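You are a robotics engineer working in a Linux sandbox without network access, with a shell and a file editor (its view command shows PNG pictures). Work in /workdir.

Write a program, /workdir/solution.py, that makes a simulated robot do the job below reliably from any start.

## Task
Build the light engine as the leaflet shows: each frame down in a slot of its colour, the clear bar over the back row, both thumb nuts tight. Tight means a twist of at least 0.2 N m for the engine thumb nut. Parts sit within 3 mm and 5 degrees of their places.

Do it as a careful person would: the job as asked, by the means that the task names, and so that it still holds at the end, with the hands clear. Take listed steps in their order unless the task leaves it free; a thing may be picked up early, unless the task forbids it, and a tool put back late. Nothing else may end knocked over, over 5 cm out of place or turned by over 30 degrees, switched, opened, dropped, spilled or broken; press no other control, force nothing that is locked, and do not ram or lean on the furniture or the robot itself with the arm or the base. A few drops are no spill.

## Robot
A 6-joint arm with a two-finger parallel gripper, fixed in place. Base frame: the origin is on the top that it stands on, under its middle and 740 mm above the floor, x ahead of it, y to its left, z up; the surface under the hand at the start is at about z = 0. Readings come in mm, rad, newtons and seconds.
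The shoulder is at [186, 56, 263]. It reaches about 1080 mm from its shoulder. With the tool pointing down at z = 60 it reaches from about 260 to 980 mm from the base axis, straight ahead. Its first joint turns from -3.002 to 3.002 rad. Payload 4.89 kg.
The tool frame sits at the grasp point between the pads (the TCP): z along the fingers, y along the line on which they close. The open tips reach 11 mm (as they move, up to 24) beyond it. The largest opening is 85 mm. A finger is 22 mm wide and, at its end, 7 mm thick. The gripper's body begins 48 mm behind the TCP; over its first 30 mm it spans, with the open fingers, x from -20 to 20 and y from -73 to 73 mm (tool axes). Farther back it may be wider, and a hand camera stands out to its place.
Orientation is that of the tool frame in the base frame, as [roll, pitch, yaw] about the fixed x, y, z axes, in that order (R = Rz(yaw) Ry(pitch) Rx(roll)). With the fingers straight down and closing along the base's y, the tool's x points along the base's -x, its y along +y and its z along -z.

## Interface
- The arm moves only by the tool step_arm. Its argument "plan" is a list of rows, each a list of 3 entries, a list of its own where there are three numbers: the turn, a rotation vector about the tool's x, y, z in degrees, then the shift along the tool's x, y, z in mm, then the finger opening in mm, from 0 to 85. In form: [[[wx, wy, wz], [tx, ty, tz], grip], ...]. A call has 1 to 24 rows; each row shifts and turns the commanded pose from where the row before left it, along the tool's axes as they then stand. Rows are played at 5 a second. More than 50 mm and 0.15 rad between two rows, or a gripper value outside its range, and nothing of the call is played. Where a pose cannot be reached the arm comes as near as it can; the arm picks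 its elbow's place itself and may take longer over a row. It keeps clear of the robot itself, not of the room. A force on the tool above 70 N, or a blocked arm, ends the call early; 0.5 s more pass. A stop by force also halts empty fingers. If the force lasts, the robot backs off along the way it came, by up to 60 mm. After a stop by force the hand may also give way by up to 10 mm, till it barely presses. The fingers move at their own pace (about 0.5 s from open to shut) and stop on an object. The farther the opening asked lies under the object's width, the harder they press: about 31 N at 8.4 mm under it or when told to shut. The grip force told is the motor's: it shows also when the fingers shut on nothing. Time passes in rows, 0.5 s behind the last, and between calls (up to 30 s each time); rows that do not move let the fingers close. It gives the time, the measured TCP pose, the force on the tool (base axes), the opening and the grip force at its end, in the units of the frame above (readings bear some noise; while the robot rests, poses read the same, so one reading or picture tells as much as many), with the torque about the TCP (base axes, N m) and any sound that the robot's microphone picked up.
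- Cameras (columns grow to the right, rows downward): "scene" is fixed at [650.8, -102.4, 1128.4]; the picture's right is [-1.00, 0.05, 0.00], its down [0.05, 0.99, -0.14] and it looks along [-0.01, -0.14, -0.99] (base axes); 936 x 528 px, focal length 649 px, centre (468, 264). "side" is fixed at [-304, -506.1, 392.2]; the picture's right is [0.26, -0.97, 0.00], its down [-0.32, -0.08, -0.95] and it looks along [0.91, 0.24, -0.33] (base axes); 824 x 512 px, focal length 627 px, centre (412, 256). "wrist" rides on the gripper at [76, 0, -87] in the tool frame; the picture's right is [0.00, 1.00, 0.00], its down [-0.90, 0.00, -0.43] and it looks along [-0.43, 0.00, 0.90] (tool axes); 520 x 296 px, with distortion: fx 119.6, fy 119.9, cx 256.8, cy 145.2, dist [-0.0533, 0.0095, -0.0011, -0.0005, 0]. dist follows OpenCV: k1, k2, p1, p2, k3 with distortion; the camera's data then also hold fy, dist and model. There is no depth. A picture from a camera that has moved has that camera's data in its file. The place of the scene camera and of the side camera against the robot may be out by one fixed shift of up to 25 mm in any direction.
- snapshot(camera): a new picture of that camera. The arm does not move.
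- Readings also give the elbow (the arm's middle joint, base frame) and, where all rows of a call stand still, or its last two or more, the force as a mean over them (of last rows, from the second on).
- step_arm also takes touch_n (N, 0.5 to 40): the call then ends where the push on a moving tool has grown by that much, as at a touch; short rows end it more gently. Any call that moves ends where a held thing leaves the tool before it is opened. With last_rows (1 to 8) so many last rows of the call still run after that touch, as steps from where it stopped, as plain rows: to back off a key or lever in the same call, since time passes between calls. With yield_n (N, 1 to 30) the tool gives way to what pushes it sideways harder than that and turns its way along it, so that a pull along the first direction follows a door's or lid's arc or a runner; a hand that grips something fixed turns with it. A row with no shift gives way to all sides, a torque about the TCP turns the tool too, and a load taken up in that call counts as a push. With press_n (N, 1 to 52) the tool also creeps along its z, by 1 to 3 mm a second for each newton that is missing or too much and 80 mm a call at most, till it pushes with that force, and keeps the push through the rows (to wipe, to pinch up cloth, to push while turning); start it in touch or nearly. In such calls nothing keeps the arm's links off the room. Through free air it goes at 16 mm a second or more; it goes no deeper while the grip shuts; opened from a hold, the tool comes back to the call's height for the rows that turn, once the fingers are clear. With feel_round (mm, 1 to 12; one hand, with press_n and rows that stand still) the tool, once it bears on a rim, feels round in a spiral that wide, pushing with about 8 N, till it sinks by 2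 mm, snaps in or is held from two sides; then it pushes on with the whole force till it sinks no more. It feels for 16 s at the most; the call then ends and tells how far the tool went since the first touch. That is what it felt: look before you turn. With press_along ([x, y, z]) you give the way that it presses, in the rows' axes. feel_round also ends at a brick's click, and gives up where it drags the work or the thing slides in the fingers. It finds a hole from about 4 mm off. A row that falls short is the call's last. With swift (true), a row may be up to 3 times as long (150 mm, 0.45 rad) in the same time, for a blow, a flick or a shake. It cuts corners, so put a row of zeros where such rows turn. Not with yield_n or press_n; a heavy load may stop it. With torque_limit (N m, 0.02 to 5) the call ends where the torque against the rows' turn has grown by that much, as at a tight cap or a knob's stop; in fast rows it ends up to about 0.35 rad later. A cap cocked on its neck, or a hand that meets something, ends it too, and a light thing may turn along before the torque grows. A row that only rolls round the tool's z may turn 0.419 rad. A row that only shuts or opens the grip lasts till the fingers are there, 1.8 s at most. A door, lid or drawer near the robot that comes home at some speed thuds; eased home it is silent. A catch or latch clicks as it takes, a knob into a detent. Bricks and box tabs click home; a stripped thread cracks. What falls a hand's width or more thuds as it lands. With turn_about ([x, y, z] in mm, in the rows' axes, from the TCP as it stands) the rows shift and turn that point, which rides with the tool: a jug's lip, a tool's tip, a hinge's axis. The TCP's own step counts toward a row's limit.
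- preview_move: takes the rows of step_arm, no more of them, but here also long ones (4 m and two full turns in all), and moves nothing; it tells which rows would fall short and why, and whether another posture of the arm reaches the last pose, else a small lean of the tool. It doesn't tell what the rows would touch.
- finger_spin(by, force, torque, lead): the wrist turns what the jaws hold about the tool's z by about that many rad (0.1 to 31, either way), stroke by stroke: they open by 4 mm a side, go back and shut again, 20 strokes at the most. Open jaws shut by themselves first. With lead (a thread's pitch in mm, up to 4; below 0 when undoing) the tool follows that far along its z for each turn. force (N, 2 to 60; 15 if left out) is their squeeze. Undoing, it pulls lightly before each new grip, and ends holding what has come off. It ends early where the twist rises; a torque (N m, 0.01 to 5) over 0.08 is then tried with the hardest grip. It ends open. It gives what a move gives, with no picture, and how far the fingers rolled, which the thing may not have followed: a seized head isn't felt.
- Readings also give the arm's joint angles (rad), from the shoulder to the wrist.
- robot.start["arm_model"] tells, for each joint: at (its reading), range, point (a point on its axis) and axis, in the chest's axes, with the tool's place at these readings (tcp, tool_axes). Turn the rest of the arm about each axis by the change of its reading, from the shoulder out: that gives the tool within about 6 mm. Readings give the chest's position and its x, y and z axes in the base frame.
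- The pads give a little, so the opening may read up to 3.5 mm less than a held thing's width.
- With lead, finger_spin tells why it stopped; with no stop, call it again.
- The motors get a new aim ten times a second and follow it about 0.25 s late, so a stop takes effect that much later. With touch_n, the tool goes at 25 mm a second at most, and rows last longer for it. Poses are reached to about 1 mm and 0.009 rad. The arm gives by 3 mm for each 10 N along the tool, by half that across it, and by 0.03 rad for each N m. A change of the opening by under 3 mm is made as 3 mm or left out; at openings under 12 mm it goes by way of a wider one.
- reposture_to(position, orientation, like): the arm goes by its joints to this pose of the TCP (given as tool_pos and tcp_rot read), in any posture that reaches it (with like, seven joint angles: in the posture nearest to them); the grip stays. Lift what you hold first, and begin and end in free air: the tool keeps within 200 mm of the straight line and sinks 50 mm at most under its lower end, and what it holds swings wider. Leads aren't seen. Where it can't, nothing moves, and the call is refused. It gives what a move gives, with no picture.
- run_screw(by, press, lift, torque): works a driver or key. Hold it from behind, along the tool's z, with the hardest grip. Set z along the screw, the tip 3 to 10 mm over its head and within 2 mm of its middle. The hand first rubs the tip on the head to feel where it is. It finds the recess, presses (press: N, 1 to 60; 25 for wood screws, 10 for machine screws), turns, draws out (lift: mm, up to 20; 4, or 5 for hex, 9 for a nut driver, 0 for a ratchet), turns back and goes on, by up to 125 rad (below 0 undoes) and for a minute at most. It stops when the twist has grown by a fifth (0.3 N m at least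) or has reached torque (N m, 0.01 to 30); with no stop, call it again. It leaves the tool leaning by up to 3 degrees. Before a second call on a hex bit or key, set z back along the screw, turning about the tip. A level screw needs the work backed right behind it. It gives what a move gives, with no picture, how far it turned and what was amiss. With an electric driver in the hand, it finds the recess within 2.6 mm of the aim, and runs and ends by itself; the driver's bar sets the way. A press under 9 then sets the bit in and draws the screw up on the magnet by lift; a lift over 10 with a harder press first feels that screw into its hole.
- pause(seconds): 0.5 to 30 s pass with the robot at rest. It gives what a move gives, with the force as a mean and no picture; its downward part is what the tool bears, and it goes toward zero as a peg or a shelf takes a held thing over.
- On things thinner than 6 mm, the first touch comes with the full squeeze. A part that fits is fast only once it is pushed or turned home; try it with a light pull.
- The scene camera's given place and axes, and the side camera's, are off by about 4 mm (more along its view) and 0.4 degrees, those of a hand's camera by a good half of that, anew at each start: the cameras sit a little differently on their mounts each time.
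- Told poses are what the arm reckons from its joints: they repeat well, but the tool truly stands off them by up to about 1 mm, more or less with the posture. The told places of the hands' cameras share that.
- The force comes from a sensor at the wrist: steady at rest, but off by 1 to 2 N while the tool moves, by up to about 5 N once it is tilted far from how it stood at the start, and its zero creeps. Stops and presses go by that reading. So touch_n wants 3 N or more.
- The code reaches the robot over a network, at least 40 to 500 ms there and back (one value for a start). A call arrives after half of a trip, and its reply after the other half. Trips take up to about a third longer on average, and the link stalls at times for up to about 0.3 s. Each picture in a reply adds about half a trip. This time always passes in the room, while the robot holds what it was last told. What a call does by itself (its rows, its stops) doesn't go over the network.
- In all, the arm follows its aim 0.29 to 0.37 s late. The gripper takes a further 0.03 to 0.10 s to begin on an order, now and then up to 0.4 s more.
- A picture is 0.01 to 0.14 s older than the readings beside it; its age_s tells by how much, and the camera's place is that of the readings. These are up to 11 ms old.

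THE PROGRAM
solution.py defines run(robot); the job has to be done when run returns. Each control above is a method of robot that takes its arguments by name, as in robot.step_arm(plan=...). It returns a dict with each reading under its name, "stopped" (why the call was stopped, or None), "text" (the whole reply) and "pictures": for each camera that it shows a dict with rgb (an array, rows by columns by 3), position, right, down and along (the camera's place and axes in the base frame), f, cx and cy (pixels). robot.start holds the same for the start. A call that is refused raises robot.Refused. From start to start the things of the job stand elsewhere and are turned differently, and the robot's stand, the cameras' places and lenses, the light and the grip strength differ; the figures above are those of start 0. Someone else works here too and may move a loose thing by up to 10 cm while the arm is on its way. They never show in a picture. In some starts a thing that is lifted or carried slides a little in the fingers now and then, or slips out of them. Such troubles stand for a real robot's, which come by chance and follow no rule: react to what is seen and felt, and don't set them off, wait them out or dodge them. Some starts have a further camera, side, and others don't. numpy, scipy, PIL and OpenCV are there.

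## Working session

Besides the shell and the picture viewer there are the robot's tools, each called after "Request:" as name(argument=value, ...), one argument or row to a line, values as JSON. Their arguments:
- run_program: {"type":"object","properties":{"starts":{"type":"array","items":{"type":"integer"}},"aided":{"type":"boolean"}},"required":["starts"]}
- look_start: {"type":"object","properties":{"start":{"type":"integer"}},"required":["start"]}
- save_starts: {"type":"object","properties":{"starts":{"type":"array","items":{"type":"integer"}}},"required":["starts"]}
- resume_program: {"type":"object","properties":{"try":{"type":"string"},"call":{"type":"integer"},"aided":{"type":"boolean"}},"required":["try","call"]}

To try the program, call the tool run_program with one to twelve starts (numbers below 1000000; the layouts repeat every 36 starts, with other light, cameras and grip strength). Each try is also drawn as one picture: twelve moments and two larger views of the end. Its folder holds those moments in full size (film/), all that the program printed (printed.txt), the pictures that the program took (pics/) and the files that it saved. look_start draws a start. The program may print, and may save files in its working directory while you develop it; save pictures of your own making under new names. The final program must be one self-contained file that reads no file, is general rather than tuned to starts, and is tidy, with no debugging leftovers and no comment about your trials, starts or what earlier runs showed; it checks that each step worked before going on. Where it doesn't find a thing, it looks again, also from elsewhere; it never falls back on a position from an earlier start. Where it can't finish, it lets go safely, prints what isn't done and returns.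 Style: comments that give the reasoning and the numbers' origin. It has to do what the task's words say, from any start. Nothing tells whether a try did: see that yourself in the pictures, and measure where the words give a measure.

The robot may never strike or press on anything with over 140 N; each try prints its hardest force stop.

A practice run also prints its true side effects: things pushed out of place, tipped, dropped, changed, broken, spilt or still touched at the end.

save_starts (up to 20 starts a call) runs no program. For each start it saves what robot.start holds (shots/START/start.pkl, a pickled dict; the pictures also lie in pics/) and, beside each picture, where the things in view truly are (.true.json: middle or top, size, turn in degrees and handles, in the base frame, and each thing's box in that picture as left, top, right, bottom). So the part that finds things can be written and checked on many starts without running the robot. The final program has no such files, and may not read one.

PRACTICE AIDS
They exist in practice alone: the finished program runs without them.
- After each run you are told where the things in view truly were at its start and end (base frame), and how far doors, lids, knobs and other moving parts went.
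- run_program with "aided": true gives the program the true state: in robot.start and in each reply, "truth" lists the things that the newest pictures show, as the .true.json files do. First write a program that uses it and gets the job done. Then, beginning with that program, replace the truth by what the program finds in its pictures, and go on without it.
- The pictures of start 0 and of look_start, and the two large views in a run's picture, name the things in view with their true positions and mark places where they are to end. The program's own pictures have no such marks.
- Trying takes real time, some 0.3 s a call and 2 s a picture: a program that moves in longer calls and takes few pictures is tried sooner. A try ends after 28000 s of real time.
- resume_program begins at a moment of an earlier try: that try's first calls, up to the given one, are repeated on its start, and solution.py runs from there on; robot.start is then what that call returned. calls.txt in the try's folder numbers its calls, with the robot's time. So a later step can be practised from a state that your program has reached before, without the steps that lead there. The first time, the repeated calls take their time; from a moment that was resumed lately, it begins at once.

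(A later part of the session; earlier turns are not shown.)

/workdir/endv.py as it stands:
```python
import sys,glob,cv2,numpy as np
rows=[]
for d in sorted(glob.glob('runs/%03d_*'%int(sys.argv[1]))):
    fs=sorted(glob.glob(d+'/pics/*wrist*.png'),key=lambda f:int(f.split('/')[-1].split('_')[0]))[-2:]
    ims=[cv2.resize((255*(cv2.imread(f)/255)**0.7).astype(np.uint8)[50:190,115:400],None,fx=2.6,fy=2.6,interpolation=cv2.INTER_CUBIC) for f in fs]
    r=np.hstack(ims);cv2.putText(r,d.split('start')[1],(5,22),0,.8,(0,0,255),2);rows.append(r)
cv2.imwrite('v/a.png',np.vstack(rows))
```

View /workdir/v/a.png

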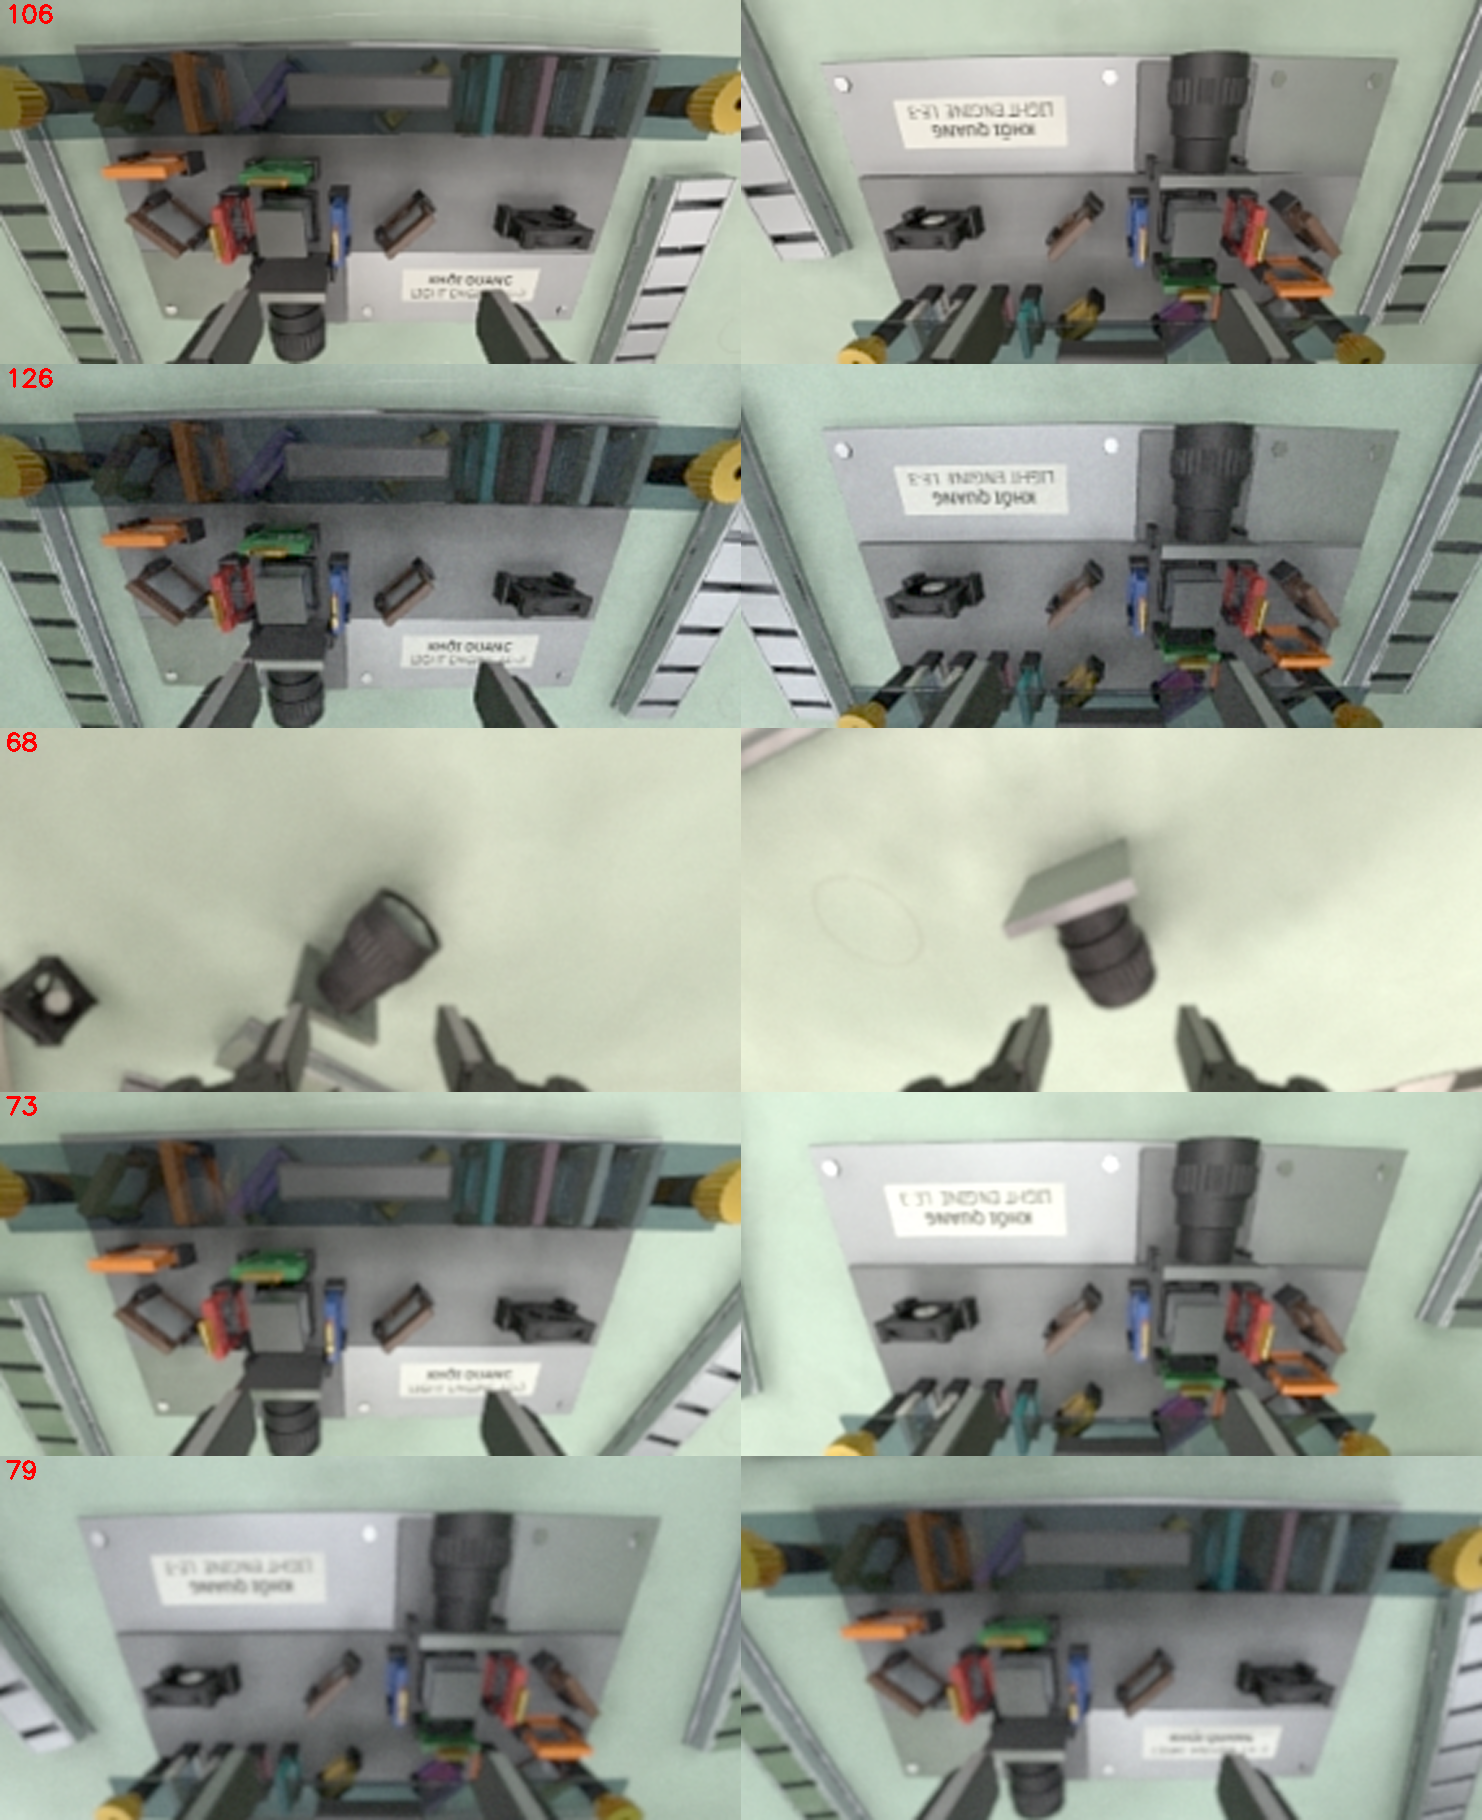

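Request:
run_program(
  starts=[140,52,162,87,97],
)

```text
start 140: the program ran to its end; ended at 1774 s after 845 calls; force stops 0; side effects: none; picture: runs/043_start140/film.png
truly, at the start (base frame, mm): relay lens middle [200.0, -385.0, 26.0], turned -5.0 degrees; red picture panel middle [203.0, -349.0, 31.0], turned -5.0 degrees; fold mirror middle [206.0, -313.0, 26.0], turned -5.0 degrees; purple dichroic mirror middle [208.0, -277.0, 26.0], turned -5.0 degrees; fold mirror middle [211.0, -242.0, 26.0], turned -5.0 degrees; relay lens middle [214.0, -206.0, 26.0], turned -5.0 degrees; green picture panel middle [217.0, -170.0, 31.0], turned -5.0 degrees; lens array middle [700.0, -460.0, 26.0], turned -9.0 degrees; fold mirror middle [706.0, -424.0, 26.0], turned -9.0 degrees; blue picture panel middle [711.0, -389.0, 31.0], turned -9.0 degrees; polarising plate middle [717.0, -353.0, 26.0], turned -9.0 degrees; yellow dichroic mirror middle [722.0, -318.0, 26.0], turned -9.0 degrees; lens array middle [728.0, -282.0, 26.0], turned -9.0 degrees; condenser lens middle [733.0, -246.0, 26.0], turned -9.0 degrees; combining prism middle [187.0, -463.0, 17.0], turned -148.0 degrees; flanged zoom lens middle [868.0, -264.0, 24.0], turned 86.0 degrees
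truly, at the end (base frame, mm): relay lens middle [322.0, -232.0, 32.0], turned 0.0 degrees; red picture panel middle [364.0, -270.0, 37.0], turned 90.0 degrees; fold mirror middle [322.0, -270.0, 32.0], turned -45.0 degrees; purple dichroic mirror middle [398.0, -194.0, 32.0], turned 45.0 degrees; fold mirror middle [474.0, -270.0, 32.0], turned 45.0 degrees; relay lens middle [360.0, -194.0, 32.0], turned 89.0 degrees; green picture panel middle [398.0, -236.0, 37.0], turned -179.0 degrees; lens array middle [588.0, -194.0, 32.0], turned 90.0 degrees; fold mirror middle [322.0, -194.0, 32.0], turned 45.0 degrees; blue picture panel middle [432.0, -270.0, 37.0], turned -90.0 degrees; polarising plate middle [536.0, -194.0, 32.0], turned -90.0 degrees; yellow dichroic mirror middle [474.0, -194.0, 32.0], turned 45.0 degrees; lens array middle [562.0, -194.0, 32.0], turned -91.0 degrees; condenser lens middle [510.0, -194.0, 32.0], turned -90.0 degrees; combining prism middle [398.0, -270.0, 29.0], turned -90.0 degrees; flanged zoom lens middle [398.0, -334.0, 36.0], turned 0.0 degrees
The green part has slipped from the fingers and is sought.
The green part has slipped from the fingers and is sought.
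The green part has slipped from the fingers and is sought.
The bar part has slipped from the fingers and is sought.
Done: every part is in its place and both thumb nuts are tight.

start 52: the program ran to its end; ended at 1208 s after 534 calls; force stops 0; side effects: none; picture: runs/043_start52/film.png
truly, at the start (base frame, mm): relay lens middle [262.0, -376.0, 26.0], turned -1.0 degrees; red picture panel middle [263.0, -340.0, 31.0], turned -1.0 degrees; fold mirror middle [264.0, -304.0, 26.0], turned -1.0 degrees; purple dichroic mirror middle [265.0, -268.0, 26.0], turned -1.0 degrees; fold mirror middle [265.0, -232.0, 26.0], turned -1.0 degrees; relay lens middle [266.0, -196.0, 26.0], turned -1.0 degrees; green picture panel middle [267.0, -160.0, 31.0], turned -1.0 degrees; lens array middle [726.0, -368.0, 26.0], turned -5.0 degrees; fold mirror middle [729.0, -332.0, 26.0], turned -5.0 degrees; blue picture panel middle [732.0, -296.0, 31.0], turned -5.0 degrees; polarising plate middle [735.0, -260.0, 26.0], turned -5.0 degrees; yellow dichroic mirror middle [738.0, -224.0, 26.0], turned -5.0 degrees; lens array middle [741.0, -188.0, 26.0], turned -5.0 degrees; condenser lens middle [744.0, -152.0, 26.0], turned -5.0 degrees; combining prism middle [60.0, -253.0, 17.0], turned 8.0 degrees; flanged zoom lens middle [838.0, -200.0, 24.0], turned -98.0 degrees
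truly, at the end (base frame, mm): relay lens middle [371.0, -232.0, 32.0], turned 0.0 degrees; red picture panel middle [413.0, -270.0, 37.0], turned 90.0 degrees; fold mirror middle [371.0, -194.0, 32.0], turned 45.0 degrees; purple dichroic mirror middle [447.0, -194.0, 32.0], turned 45.0 degrees; fold mirror middle [371.0, -270.0, 32.0], turned -45.0 degrees; relay lens middle [409.0, -194.0, 32.0], turned -90.0 degrees; green picture panel middle [447.0, -236.0, 37.0], turned -180.0 degrees; lens array middle [611.0, -194.0, 32.0], turned 90.0 degrees; fold mirror middle [523.0, -270.0, 32.0], turned 45.0 degrees; blue picture panel middle [481.0, -270.0, 37.0], turned -90.0 degrees; polarising plate middle [585.0, -194.0, 32.0], turned -90.0 degrees; yellow dichroic mirror middle [523.0, -194.0, 32.0], turned 45.0 degrees; lens array middle [637.0, -194.0, 32.0], turned -91.0 degrees; condenser lens middle [559.0, -194.0, 32.0], turned -90.0 degrees; combining prism middle [447.0, -270.0, 29.0], turned 90.0 degrees; flanged zoom lens middle [447.0, -334.0, 36.0], turned 0.0 degrees
Done: every part is in its place and both thumb nuts are tight.

start 162: the program ran to its end; ended at 1879 s after 873 calls; force stops 0; side effects: none; picture: runs/043_start162/film.png
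truly, at the start (base frame, mm): relay lens middle [256.0, -408.0, 26.0], turned -3.0 degrees; red picture panel middle [258.0, -372.0, 31.0], turned -3.0 degrees; fold mirror middle [260.0, -336.0, 26.0], turned -3.0 degrees; purple dichroic mirror middle [262.0, -301.0, 26.0], turned -3.0 degrees; fold mirror middle [263.0, -265.0, 26.0], turned -3.0 degrees; relay lens middle [265.0, -229.0, 26.0], turned -3.0 degrees; green picture panel middle [267.0, -193.0, 31.0], turned -3.0 degrees; lens array middle [755.0, -377.0, 26.0], turned -2.0 degrees; fold mirror middle [756.0, -341.0, 26.0], turned -2.0 degrees; blue picture panel middle [757.0, -305.0, 31.0], turned -2.0 degrees; polarising plate middle [758.0, -269.0, 26.0], turned -2.0 degrees; yellow dichroic mirror middle [759.0, -233.0, 26.0], turned -2.0 degrees; lens array middle [761.0, -197.0, 26.0], turned -2.0 degrees; condenser lens middle [762.0, -161.0, 26.0], turned -2.0 degrees; combining prism middle [192.0, -300.0, 17.0], turned 83.0 degrees; flanged zoom lens middle [983.0, -274.0, 24.0], turned -173.0 degrees
truly, at the end (base frame, mm): relay lens middle [372.0, -232.0, 32.0], turned 0.0 degrees; red picture panel middle [414.0, -270.0, 37.0], turned 90.0 degrees; fold mirror middle [372.0, -270.0, 32.0], turned -46.0 degrees; purple dichroic mirror middle [448.0, -194.0, 32.0], turned 45.0 degrees; fold mirror middle [524.0, -270.0, 32.0], turned 45.0 degrees; relay lens middle [410.0, -194.0, 32.0], turned 90.0 degrees; green picture panel middle [448.0, -236.0, 37.0], turned -1.0 degrees; lens array middle [612.0, -194.0, 32.0], turned 90.0 degrees; fold mirror middle [372.0, -194.0, 32.0], turned 45.0 degrees; blue picture panel middle [482.0, -270.0, 37.0], turned -90.0 degrees; polarising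 plate middle [586.0, -194.0, 32.0], turned -90.0 degrees; yellow dichroic mirror middle [524.0, -193.0, 32.0], turned 45.0 degrees; lens array middle [638.0, -194.0, 32.0], turned -90.0 degrees; condenser lens middle [560.0, -194.0, 32.0], turned -90.0 degrees; combining prism middle [448.0, -270.0, 29.0], turned 90.0 degrees; flanged zoom lens middle [448.0, -334.0, 36.0], turned 0.0 degrees
The red part has slipped from the fingers and is sought.
The white part has slipped from the fingers and is sought.
The nut part has slipped from the fingers and is sought.
Done: every part is in its place and both thumb nuts are tight.

start 87: the program ran to its end; ended at 1165 s after 536 calls; force stops 0; side effects: none; picture: runs/043_start87/film.png
truly, at the start (base frame, mm): relay lens middle [363.0, -364.0, 26.0], turned 17.0 degrees; red picture panel middle [352.0, -330.0, 31.0], turned 17.0 degrees; fold mirror middle [342.0, -296.0, 26.0], turned 17.0 degrees; purple dichroic mirror middle [331.0, -261.0, 26.0], turned 17.0 degrees; fold mirror middle [320.0, -227.0, 26.0], turned 17.0 degrees; relay lens middle [309.0, -192.0, 26.0], turned 17.0 degrees; green picture panel middle [299.0, -158.0, 31.0], turned 17.0 degrees; lens array middle [875.0, -353.0, 26.0], turned -4.0 degrees; fold mirror middle [878.0, -317.0, 26.0], turned -4.0 degrees; blue picture panel middle [881.0, -282.0, 31.0], turned -4.0 degrees; polarising plate middle [883.0, -246.0, 26.0], turned -4.0 degrees; yellow dichroic mirror middle [886.0, -210.0, 26.0], turned -4.0 degrees; lens array middle [888.0, -174.0, 26.0], turned -4.0 degrees; condenser lens middle [891.0, -138.0, 26.0], turned -4.0 degrees; combining prism middle [404.0, -78.0, 17.0], turned -171.0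 degrees; flanged zoom lens middle [982.0, -159.0, 24.0], turned 63.0 degrees
truly, at the end (base frame, mm): relay lens middle [472.0, -182.0, 32.0], turned 0.0 degrees; red picture panel middle [513.0, -219.0, 37.0], turned 90.0 degrees; fold mirror middle [471.0, -220.0, 32.0], turned -45.0 degrees; purple dichroic mirror middle [548.0, -144.0, 32.0], turned 45.0 degrees; fold mirror middle [624.0, -220.0, 32.0], turned 45.0 degrees; green picture panel middle [548.0, -186.0, 37.0], turned 0.0 degrees; lens array middle [712.0, -143.0, 32.0], turned 90.0 degrees; fold mirror middle [471.0, -143.0, 32.0], turned 45.0 degrees; blue picture panel middle [581.0, -220.0, 37.0], turned -90.0 degrees; polarising plate middle [685.0, -143.0, 32.0], turned -90.0 degrees; yellow dichroic mirror middle [623.0, -143.0, 32.0], turned 45.0 degrees; lens array middle [738.0, -143.0, 32.0], turned -90.0 degrees; condenser lens middle [659.0, -143.0, 32.0], turned -90.0 degrees; combining prism middle [548.0, -220.0, 29.0], turned -180.0 degrees; flanged zoom lens middle [547.0, -284.0, 36.0], turned -1.0 degrees; panel fan middle [713.0, -220.0, 32.0], turned 0.0 degrees
Done: every part is in its place and both thumb nuts are tight.

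start 97: the program ran to its end; ended at 1388 s after 581 calls; force stops 0; side effects: none; picture: runs/043_start97/film.png
truly, at the start (base frame, mm): relay lens middle [881.0, -308.0, 26.0], turned -178.0 degrees; red picture panel middle [883.0, -344.0, 31.0], turned -178.0 degrees; fold mirror middle [884.0, -380.0, 26.0], turned -178.0 degrees; purple dichroic mirror middle [886.0, -416.0, 26.0], turned -178.0 degrees; fold mirror middle [887.0, -452.0, 26.0], turned -178.0 degrees; relay lens middle [889.0, -488.0, 26.0], turned -178.0 degrees; green picture panel middle [890.0, -524.0, 31.0], turned -178.0 degrees; lens array middle [359.0, -188.0, 26.0], turned 166.0 degrees; fold mirror middle [350.0, -223.0, 26.0], turned 166.0 degrees; blue picture panel middle [341.0, -258.0, 31.0], turned 166.0 degrees; polarising plate middle [332.0, -293.0, 26.0], turned 166.0 degrees; yellow dichroic mirror middle [323.0, -328.0, 26.0], turned 166.0 degrees; lens array middle [314.0, -362.0, 26.0], turned 166.0 degrees; condenser lens middle [305.0, -397.0, 26.0], turned 166.0 degrees; combining prism middle [817.0, -308.0, 17.0], turned 101.0 degrees; flanged zoom lens middle [272.0, -570.0, 24.0], turned 16.0 degrees
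truly, at the end (base frame, mm): relay lens middle [690.0, -456.0, 32.0], turned 90.0 degrees; red picture panel middle [686.0, -380.0, 37.0], turned 90.0 degrees; fold mirror middle [576.0, -380.0, 32.0], turned -135.0 degrees; purple dichroic mirror middle [652.0, -456.0, 32.0], turned -135.0 degrees; fold mirror middle [728.0, -380.0, 32.0], turned 135.0 degrees; relay lens middle [728.0, -418.0, 32.0], turned -180.0 degrees; green picture panel middle [652.0, -414.0, 37.0], turned 0.0 degrees; lens array middle [488.0, -456.0, 32.0], turned 90.0 degrees; fold mirror middle [728.0, -456.0, 32.0], turned -135.0 degrees; blue picture panel middle [618.0, -380.0, 37.0], turned -90.0 degrees; polarising plate middle [514.0, -456.0, 32.0], turned 90.0 degrees; yellow dichroic mirror middle [576.0, -456.0, 32.0], turned -135.0 degrees; lens array middle [462.0, -456.0, 32.0], turned 90.0 degrees; condenser lens middle [540.0, -456.0, 32.0], turned -90.0 degrees; combining prism middle [652.0, -380.0, 29.0], turned 90.0 degrees; flanged zoom lens middle [652.0, -316.0, 36.0], turned -180.0 degrees
Done: every part is in its place and both thumb nuts are tight.
```

```bash
cd /workdir; cmp solution.py old/final_c.py && echo same; export OMP_NUM_THREADS=1 OPENBLAS_NUM_THREADS=1; python3 endv.py 43; python3 lmove.py runs/043_*
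```

```text
same
043_start140 ('(465.2 -95.4 0.0 y-1.4 u0.0)', ['2mm(1,-1,-0.5° n118/157)'])
043_start162 ('(434.4 -138.9 -0.0 y-0.2 u0.0)', ['3mm(-1,3,0.4° n121/172)'])
043_start52 None
043_start87 ('(308.9 -86.1 0.0 y-18.6 u0.0)', ['?'])
043_start97 ('(587.3 -535.7 -0.0 y-175.9 u0.0)', ['0mm(0,0,0.0° n385/422)'])
```

View /workdir/v/a.png

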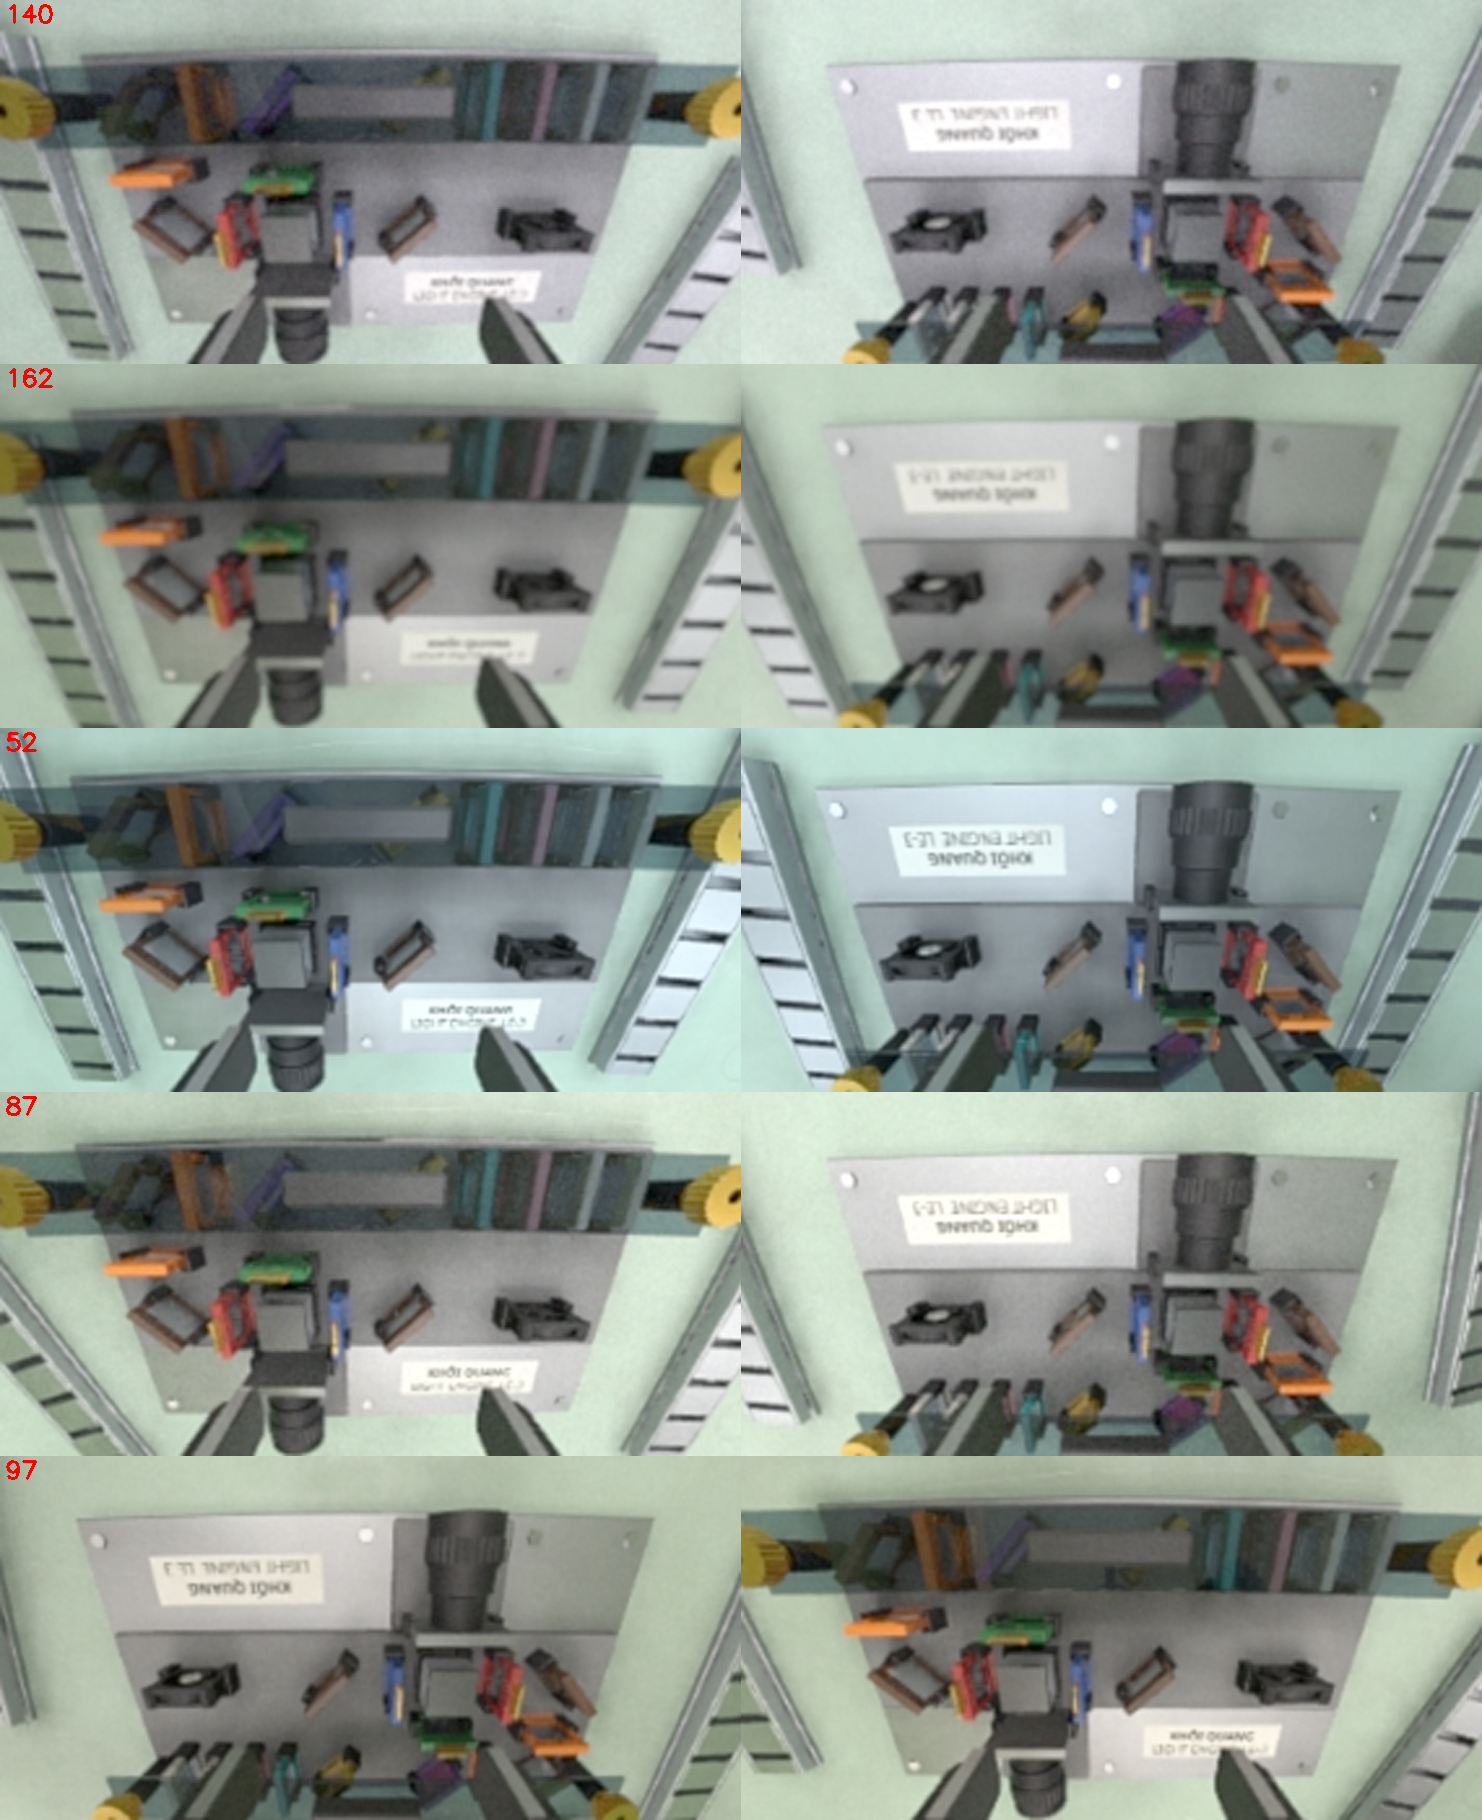

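Request:
run_program(
  starts=[111,45,92,135,177],
)

```text
start 111: the program ran to its end; ended at 1195 s after 573 calls; force stops 0; side effects: none; picture: runs/044_start111/film.png
truly, at the start (base frame, mm): relay lens middle [276.0, -376.0, 26.0], turned -5.0 degrees; red picture panel middle [279.0, -340.0, 31.0], turned -5.0 degrees; fold mirror middle [282.0, -304.0, 26.0], turned -5.0 degrees; purple dichroic mirror middle [286.0, -268.0, 26.0], turned -5.0 degrees; fold mirror middle [289.0, -232.0, 26.0], turned -5.0 degrees; relay lens middle [293.0, -197.0, 26.0], turned -5.0 degrees; green picture panel middle [296.0, -161.0, 31.0], turned -5.0 degrees; lens array middle [779.0, -388.0, 26.0], turned 0.0 degrees; fold mirror middle [779.0, -352.0, 26.0], turned 0.0 degrees; blue picture panel middle [779.0, -316.0, 31.0], turned 0.0 degrees; polarising plate middle [779.0, -280.0, 26.0], turned 0.0 degrees; yellow dichroic mirror middle [779.0, -244.0, 26.0], turned 0.0 degrees; lens array middle [779.0, -208.0, 26.0], turned 0.0 degrees; condenser lens middle [779.0, -172.0, 26.0], turned 0.0 degrees; combining prism middle [184.0, -283.0, 17.0], turned -178.0 degrees; flanged zoom lens middle [906.0, -251.0, 24.0], turned 36.0 degrees
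truly, at the end (base frame, mm): relay lens middle [422.0, -232.0, 32.0], turned 0.0 degrees; red picture panel middle [464.0, -270.0, 37.0], turned 90.0 degrees; fold mirror middle [422.0, -271.0, 32.0], turned -45.0 degrees; purple dichroic mirror middle [498.0, -194.0, 32.0], turned 45.0 degrees; fold mirror middle [574.0, -270.0, 32.0], turned 45.0 degrees; relay lens middle [460.0, -194.0, 32.0], turned 90.0 degrees; green picture panel middle [498.0, -236.0, 37.0], turned 0.0 degrees; lens array middle [662.0, -194.0, 32.0], turned 90.0 degrees; fold mirror middle [422.0, -194.0, 32.0], turned 46.0 degrees; blue picture panel middle [532.0, -270.0, 37.0], turned -90.0 degrees; polarising plate middle [636.0, -194.0, 32.0], turned -90.0 degrees; yellow dichroic mirror middle [574.0, -194.0, 32.0], turned 44.0 degrees; lens array middle [688.0, -194.0, 32.0], turned -90.0 degrees; condenser lens middle [610.0, -194.0, 32.0], turned -90.0 degrees; combining prism middle [498.0, -270.0, 29.0], turned -90.0 degrees; flanged zoom lens middle [498.0, -334.0, 36.0], turned 0.0 degrees
Done: every part is in its place and both thumb nuts are tight.

start 45: the program ran to its end; ended at 1272 s after 642 calls; force stops 0; side effects: none; picture: runs/044_start45/film.png
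truly, at the start (base frame, mm): relay lens middle [272.0, -356.0, 26.0], turned 4.0 degrees; red picture panel middle [269.0, -320.0, 31.0], turned 4.0 degrees; fold mirror middle [266.0, -284.0, 26.0], turned 4.0 degrees; purple dichroic mirror middle [264.0, -248.0, 26.0], turned 4.0 degrees; fold mirror middle [261.0, -212.0, 26.0], turned 4.0 degrees; relay lens middle [259.0, -176.0, 26.0], turned 4.0 degrees; green picture panel middle [256.0, -140.0, 31.0], turned 4.0 degrees; lens array middle [818.0, -362.0, 26.0], turned 6.0 degrees; fold mirror middle [815.0, -327.0, 26.0], turned 6.0 degrees; blue picture panel middle [811.0, -291.0, 31.0], turned 6.0 degrees; polarising plate middle [808.0, -255.0, 26.0], turned 6.0 degrees; yellow dichroic mirror middle [804.0, -219.0, 26.0], turned 6.0 degrees; lens array middle [801.0, -183.0, 26.0], turned 6.0 degrees; condenser lens middle [797.0, -147.0, 26.0], turned 6.0 degrees; combining prism middle [431.0, -574.0, 17.0], turned 77.0 degrees; flanged zoom lens middle [910.0, -113.0, 24.0], turned -140.0 degrees
truly, at the end (base frame, mm): relay lens middle [422.0, -232.0, 32.0], turned 0.0 degrees; red picture panel middle [464.0, -270.0, 37.0], turned 90.0 degrees; fold mirror middle [422.0, -270.0, 32.0], turned -45.0 degrees; purple dichroic mirror middle [498.0, -194.0, 32.0], turned 45.0 degrees; fold mirror middle [575.0, -270.0, 32.0], turned 45.0 degrees; relay lens middle [460.0, -194.0, 32.0], turned 90.0 degrees; green picture panel middle [498.0, -236.0, 37.0], turned 0.0 degrees; lens array middle [662.0, -194.0, 32.0], turned 90.0 degrees; fold mirror middle [423.0, -194.0, 32.0], turned 45.0 degrees; blue picture panel middle [532.0, -270.0, 37.0], turned -90.0 degrees; polarising plate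 middle [636.0, -194.0, 32.0], turned 90.0 degrees; yellow dichroic mirror middle [574.0, -194.0, 32.0], turned 45.0 degrees; lens array middle [688.0, -194.0, 32.0], turned -90.0 degrees; condenser lens middle [610.0, -194.0, 32.0], turned -90.0 degrees; combining prism middle [498.0, -270.0, 29.0], turned 90.0 degrees; flanged zoom lens middle [499.0, -334.0, 36.0], turned 0.0 degrees
The nut part has slipped from the fingers and is sought.
Done: every part is in its place and both thumb nuts are tight.

start 92: the program ran to its end; ended at 1438 s after 770 calls; force stops 0; side effects: none; picture: runs/044_start92/film.png
truly, at the start (base frame, mm): relay lens middle [894.0, -258.0, 26.0], turned 164.0 degrees; red picture panel middle [884.0, -293.0, 31.0], turned 164.0 degrees; fold mirror middle [874.0, -327.0, 26.0], turned 164.0 degrees; purple dichroic mirror middle [864.0, -362.0, 26.0], turned 164.0 degrees; fold mirror middle [854.0, -396.0, 26.0], turned 164.0 degrees; relay lens middle [844.0, -431.0, 26.0], turned 164.0 degrees; green picture panel middle [834.0, -466.0, 31.0], turned 164.0 degrees; lens array middle [338.0, -256.0, 26.0], turned 179.0 degrees; fold mirror middle [338.0, -292.0, 26.0], turned 179.0 degrees; blue picture panel middle [337.0, -328.0, 31.0], turned 179.0 degrees; polarising plate middle [337.0, -364.0, 26.0], turned 179.0 degrees; yellow dichroic mirror middle [336.0, -400.0, 26.0], turned 179.0 degrees; lens array middle [336.0, -436.0, 26.0], turned 179.0 degrees; condenser lens middle [335.0, -472.0, 26.0], turned 179.0 degrees; combining prism middle [739.0, -202.0, 17.0], turned 49.0 degrees; flanged zoom lens middle [214.0, -479.0, 24.0], turned -77.0 degrees
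truly, at the end (base frame, mm): relay lens middle [690.0, -456.0, 32.0], turned 90.0 degrees; red picture panel middle [686.0, -380.0, 37.0], turned 90.0 degrees; fold mirror middle [576.0, -380.0, 32.0], turned -135.0 degrees; purple dichroic mirror middle [652.0, -456.0, 32.0], turned -135.0 degrees; fold mirror middle [728.0, -380.0, 32.0], turned 135.0 degrees; relay lens middle [728.0, -418.0, 32.0], turned 179.0 degrees; green picture panel middle [652.0, -414.0, 37.0], turned -180.0 degrees; lens array middle [462.0, -456.0, 32.0], turned -90.0 degrees; fold mirror middle [728.0, -456.0, 32.0], turned -135.0 degrees; blue picture panel middle [618.0, -380.0, 37.0], turned -90.0 degrees; polarising plate middle [514.0, -456.0, 32.0], turned -91.0 degrees; yellow dichroic mirror middle [576.0, -456.0, 32.0], turned -135.0 degrees; lens array middle [488.0, -456.0, 32.0], turned -90.0 degrees; condenser lens middle [540.0, -456.0, 32.0], turned -90.0 degrees; combining prism middle [652.0, -380.0, 29.0], turned 0.0 degrees; flanged zoom lens middle [652.0, -316.0, 36.0], turned 180.0 degrees
The prism part has slipped from the fingers and is sought.
The lens part has slipped from the fingers and is sought.
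The nut part has slipped from the fingers and is sought.
Done: every part is in its place and both thumb nuts are tight.

start 135: the program ran to its end; ended at 1105 s after 535 calls; force stops 0; side effects: none; picture: runs/044_start135/film.png
truly, at the start (base frame, mm): relay lens middle [319.0, -363.0, 26.0], turned -10.0 degrees; red picture panel middle [326.0, -327.0, 31.0], turned -10.0 degrees; fold mirror middle [332.0, -292.0, 26.0], turned -10.0 degrees; purple dichroic mirror middle [339.0, -256.0, 26.0], turned -10.0 degrees; fold mirror middle [345.0, -221.0, 26.0], turned -10.0 degrees; relay lens middle [351.0, -186.0, 26.0], turned -10.0 degrees; green picture panel middle [358.0, -150.0, 31.0], turned -10.0 degrees; lens array middle [829.0, -228.0, 26.0], turned -3.0 degrees; fold mirror middle [831.0, -192.0, 26.0], turned -3.0 degrees; blue picture panel middle [833.0, -156.0, 31.0], turned -3.0 degrees; polarising plate middle [835.0, -120.0, 26.0], turned -3.0 degrees; yellow dichroic mirror middle [837.0, -85.0, 26.0], turned -3.0 degrees; lens array middle [839.0, -49.0, 26.0], turned -3.0 degrees; condenser lens middle [841.0, -13.0, 26.0], turned -3.0 degrees; combining prism middle [504.0, -267.0, 17.0], turned 98.0 degrees; flanged zoom lens middle [973.0, -128.0, 24.0], turned 80.0 degrees
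truly, at the end (base frame, mm): relay lens middle [510.0, -44.0, 32.0], turned 90.0 degrees; red picture panel middle [514.0, -120.0, 37.0], turned 90.0 degrees; fold mirror middle [624.0, -120.0, 32.0], turned 45.0 degrees; purple dichroic mirror middle [548.0, -44.0, 32.0], turned 45.0 degrees; fold mirror middle [472.0, -120.0, 32.0], turned -45.0 degrees; relay lens middle [472.0, -82.0, 32.0], turned 0.0 degrees; green picture panel middle [548.0, -86.0, 37.0], turned -1.0 degrees; lens array middle [712.0, -44.0, 32.0], turned 90.0 degrees; fold mirror middle [472.0, -44.0, 32.0], turned 45.0 degrees; blue picture panel middle [582.0, -120.0, 37.0], turned -90.0 degrees; polarising plate middle [686.0, -44.0, 32.0], turned -90.0 degrees; yellow dichroic mirror middle [624.0, -44.0, 32.0], turned 45.0 degrees; lens array middle [738.0, -44.0, 32.0], turned -90.0 degrees; condenser lens middle [660.0, -44.0, 32.0], turned -89.0 degrees; combining prism middle [548.0, -120.0, 29.0], turned 90.0 degrees; flanged zoom lens middle [548.0, -184.0, 36.0], turned 0.0 degrees
Done: every part is in its place and both thumb nuts are tight.

start 177: the program ran to its end; ended at 1615 s after 852 calls; force stops 0; side effects: none; picture: runs/044_start177/film.png
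truly, at the start (base frame, mm): relay lens middle [343.0, -445.0, 26.0], turned 20.0 degrees; red picture panel middle [330.0, -411.0, 31.0], turned 20.0 degrees; fold mirror middle [318.0, -378.0, 26.0], turned 20.0 degrees; purple dichroic mirror middle [305.0, -344.0, 26.0], turned 20.0 degrees; fold mirror middle [293.0, -310.0, 26.0], turned 20.0 degrees; relay lens middle [280.0, -276.0, 26.0], turned 20.0 degrees; green picture panel middle [268.0, -243.0, 31.0], turned 20.0 degrees; lens array middle [792.0, -373.0, 26.0], turned 3.0 degrees; fold mirror middle [790.0, -337.0, 26.0], turned 3.0 degrees; blue picture panel middle [789.0, -301.0, 31.0], turned 3.0 degrees; polarising plate middle [787.0, -265.0, 26.0], turned 3.0 degrees; yellow dichroic mirror middle [785.0, -229.0, 26.0], turned 3.0 degrees; lens array middle [784.0, -193.0, 26.0], turned 3.0 degrees; condenser lens middle [782.0, -157.0, 26.0], turned 3.0 degrees; combining prism middle [156.0, -239.0, 17.0], turned 106.0 degrees; flanged zoom lens middle [842.0, -455.0, 24.0], turned -134.0 degrees
truly, at the end (base frame, mm): relay lens middle [422.0, -232.0, 32.0], turned 0.0 degrees; red picture panel middle [422.0, -270.0, 37.0], turned -45.0 degrees; fold mirror middle [574.0, -270.0, 32.0], turned 45.0 degrees; purple dichroic mirror middle [498.0, -193.0, 32.0], turned -135.0 degrees; fold mirror middle [422.0, -194.0, 32.0], turned 46.0 degrees; relay lens middle [460.0, -194.0, 32.0], turned 90.0 degrees; green picture panel middle [498.0, -236.0, 37.0], turned 0.0 degrees; lens array middle [688.0, -194.0, 32.0], turned 90.0 degrees; fold mirror middle [464.0, -270.0, 32.0], turned -90.0 degrees; blue picture panel middle [532.0, -270.0, 37.0], turned -90.0 degrees; polarising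 plate middle [636.0, -194.0, 32.0], turned 90.0 degrees; yellow dichroic mirror middle [574.0, -194.0, 32.0], turned 45.0 degrees; lens array middle [662.0, -194.0, 32.0], turned -91.0 degrees; condenser lens middle [610.0, -194.0, 32.0], turned -90.0 degrees; combining prism middle [498.0, -270.0, 29.0], turned -90.0 degrees; flanged zoom lens middle [498.0, -334.0, 36.0], turned 0.0 degrees
The prism part has slipped from the fingers and is sought.
The purple part has slipped from the fingers and is sought.
Done: every part is in its place and both thumb nuts are tight.
```

```bash
cd /workdir; export OMP_NUM_THREADS=1 OPENBLAS_NUM_THREADS=1; python3 endv.py 44; python3 lmove.py runs/044_*; ls runs/044_start177/pics | grep png | head -30; cat lmove.py; cat runs/044_start177/pics/005_wrist.json
```

```text
044_start111 ('(584.2 -82.8 0.0 y-0.8 u0.0)', ['0mm(-0,0,-0.0° n254/332)'])
044_start135 ('(657.7 44.6 -0.0 y2.8 u0.0)', ['0mm(0,0,-0.0° n255/334)'])
044_start177 ('(502.5 -109.8 -0.0 y5.1 u0.0)', ['4mm(0,4,1.0° n147/183)'])
044_start45 ('(590.1 -120.9 -0.0 y8.1 u0.0)', ['0mm(-0,-0,-0.0° n370/435)'])
044_start92 ('(625.7 -539.3 -0.0 y-178.3 u0.0)', ['0mm(0,0,-0.0° n147/184)'])
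000_scene.png
000_side.png
000_wrist.png
001_scene.png
006_wrist.png
010_wrist.png
014_wrist.png
017_wrist.png
018_scene.png
024_scene.png
033_scene.png
038_wrist.png
041_wrist.png
045_wrist.png
049_wrist.png
056_wrist.png
069_wrist.png
074_wrist.png
077_wrist.png
085_wrist.png
099_wrist.png
110_wrist.png
113_wrist.png
118_wrist.png
126_wrist.png
140_wrist.png
150_wrist.png
153_wrist.png
158_wrist.png
165_wrist.png
# lmove.py run dirs: how far the leaflet moved between the first and the last film frame (SIFT on its print, rigid move on the table)
from dl import *
import json,os
class R0:
    def __init__(s,d):
        s.start=pickle.load(open('shots/0/start.pkl','rb'))
def scene(d):
    p=json.load(open(d+'/pics/000_scene.json'));p['rgb']=cv2.imread(d+'/pics/000_scene.png')[:,:,::-1].copy();return View(p)
def first(d):
    v=scene(d);w=World()
    sc,T=find_engine(v,flat(*ray_point(v,v.c,0)[:2]),400,range(0,360,4))
    w.engine.T=fit([v],[],w.engine.solids,T,(20,20,0,0,0,5),softs=(3,3,2,1))[0]
    balance(v,w);L=find_leaflet(v,w)
    return v,w,L
def on_board(v,L,uv):
    B=L@pose(R=rot([np.radians(60),0,0]));d=np.c_[(uv-v.c)/v.f,np.ones(len(uv))]@v.T[:3,:3].T
    n=B[:3,2];t=((B[:3,3]-v.T[:3,3])@n)/(d@n);X=v.T[:3,3]+d*t[:,None];l=apply(inv(B),X)
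    return X,(np.abs(l[:,0])<205)&(l[:,1]>5)&(l[:,1]<300)
sift=cv2.SIFT_create();PAD=0
def feats(im): 
    k,de=sift.detectAndCompute(cv2.resize(cv2.cvtColor(im,6),None,fx=2,fy=2,interpolation=cv2.INTER_CUBIC),None);return np.array([p.pt for p in k])/2-0.25,de
def moved(d,frames=(-1,)):
    v,w,L=first(d)
    if L is None: return None
    fs=sorted(glob.glob(d+'/film/*.png'));a=cv2.imread(d+'/pics/000_scene.png');ua,da=feats(a);X,ok=on_board(v,L,ua);X,da=X[ok],da[ok];out=[]
    mid=apply(L,(0,76,132))
    for f in frames:
        b=cv2.warpAffine(cv2.imread(fs[f]),np.float32([[1.4625,0,0.1],[0,1.4625,-27.5]]),a.shape[1::-1],flags=cv2.INTER_CUBIC);ub,db=feats(b)
        m=[p for p,q in cv2.BFMatcher().knnMatch(da,db,k=2) if p.distance<0.75*q.distance]
        if len(m)<6: out.append('?');continue
        A,B=X[[p.queryIdx for p in m]],ub[[p.trainIdx for p in m]]
        M=lambda x:pose(mid)@flat(x[0],x[1],0,x[2])@pose(-mid)
        r=lambda x:(v.project(apply(M(x),A))-B).ravel()
        x=least_squares(r,np.zeros(3),loss='soft_l1',f_scale=2).x;x=least_squares(r,x,loss='cauchy',f_scale=1).x
        n=(np.linalg.norm(r(x).reshape(-1,2),axis=1)<1.5).sum()
        out.append('%.0fmm(%.0f,%.0f,%.1f° n%d/%d)'%(np.hypot(*x[:2]),*x,n,len(m)))
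    return P(L),out
if __name__=='__main__':
    for d in sys.argv[1:]: print(d.split('/')[1],moved(d,[int(f) for f in os.environ.get('F','-1').split(',')]),flush=True)cat: runs/044_start177/pics/005_wrist.json: No such file or directory
```

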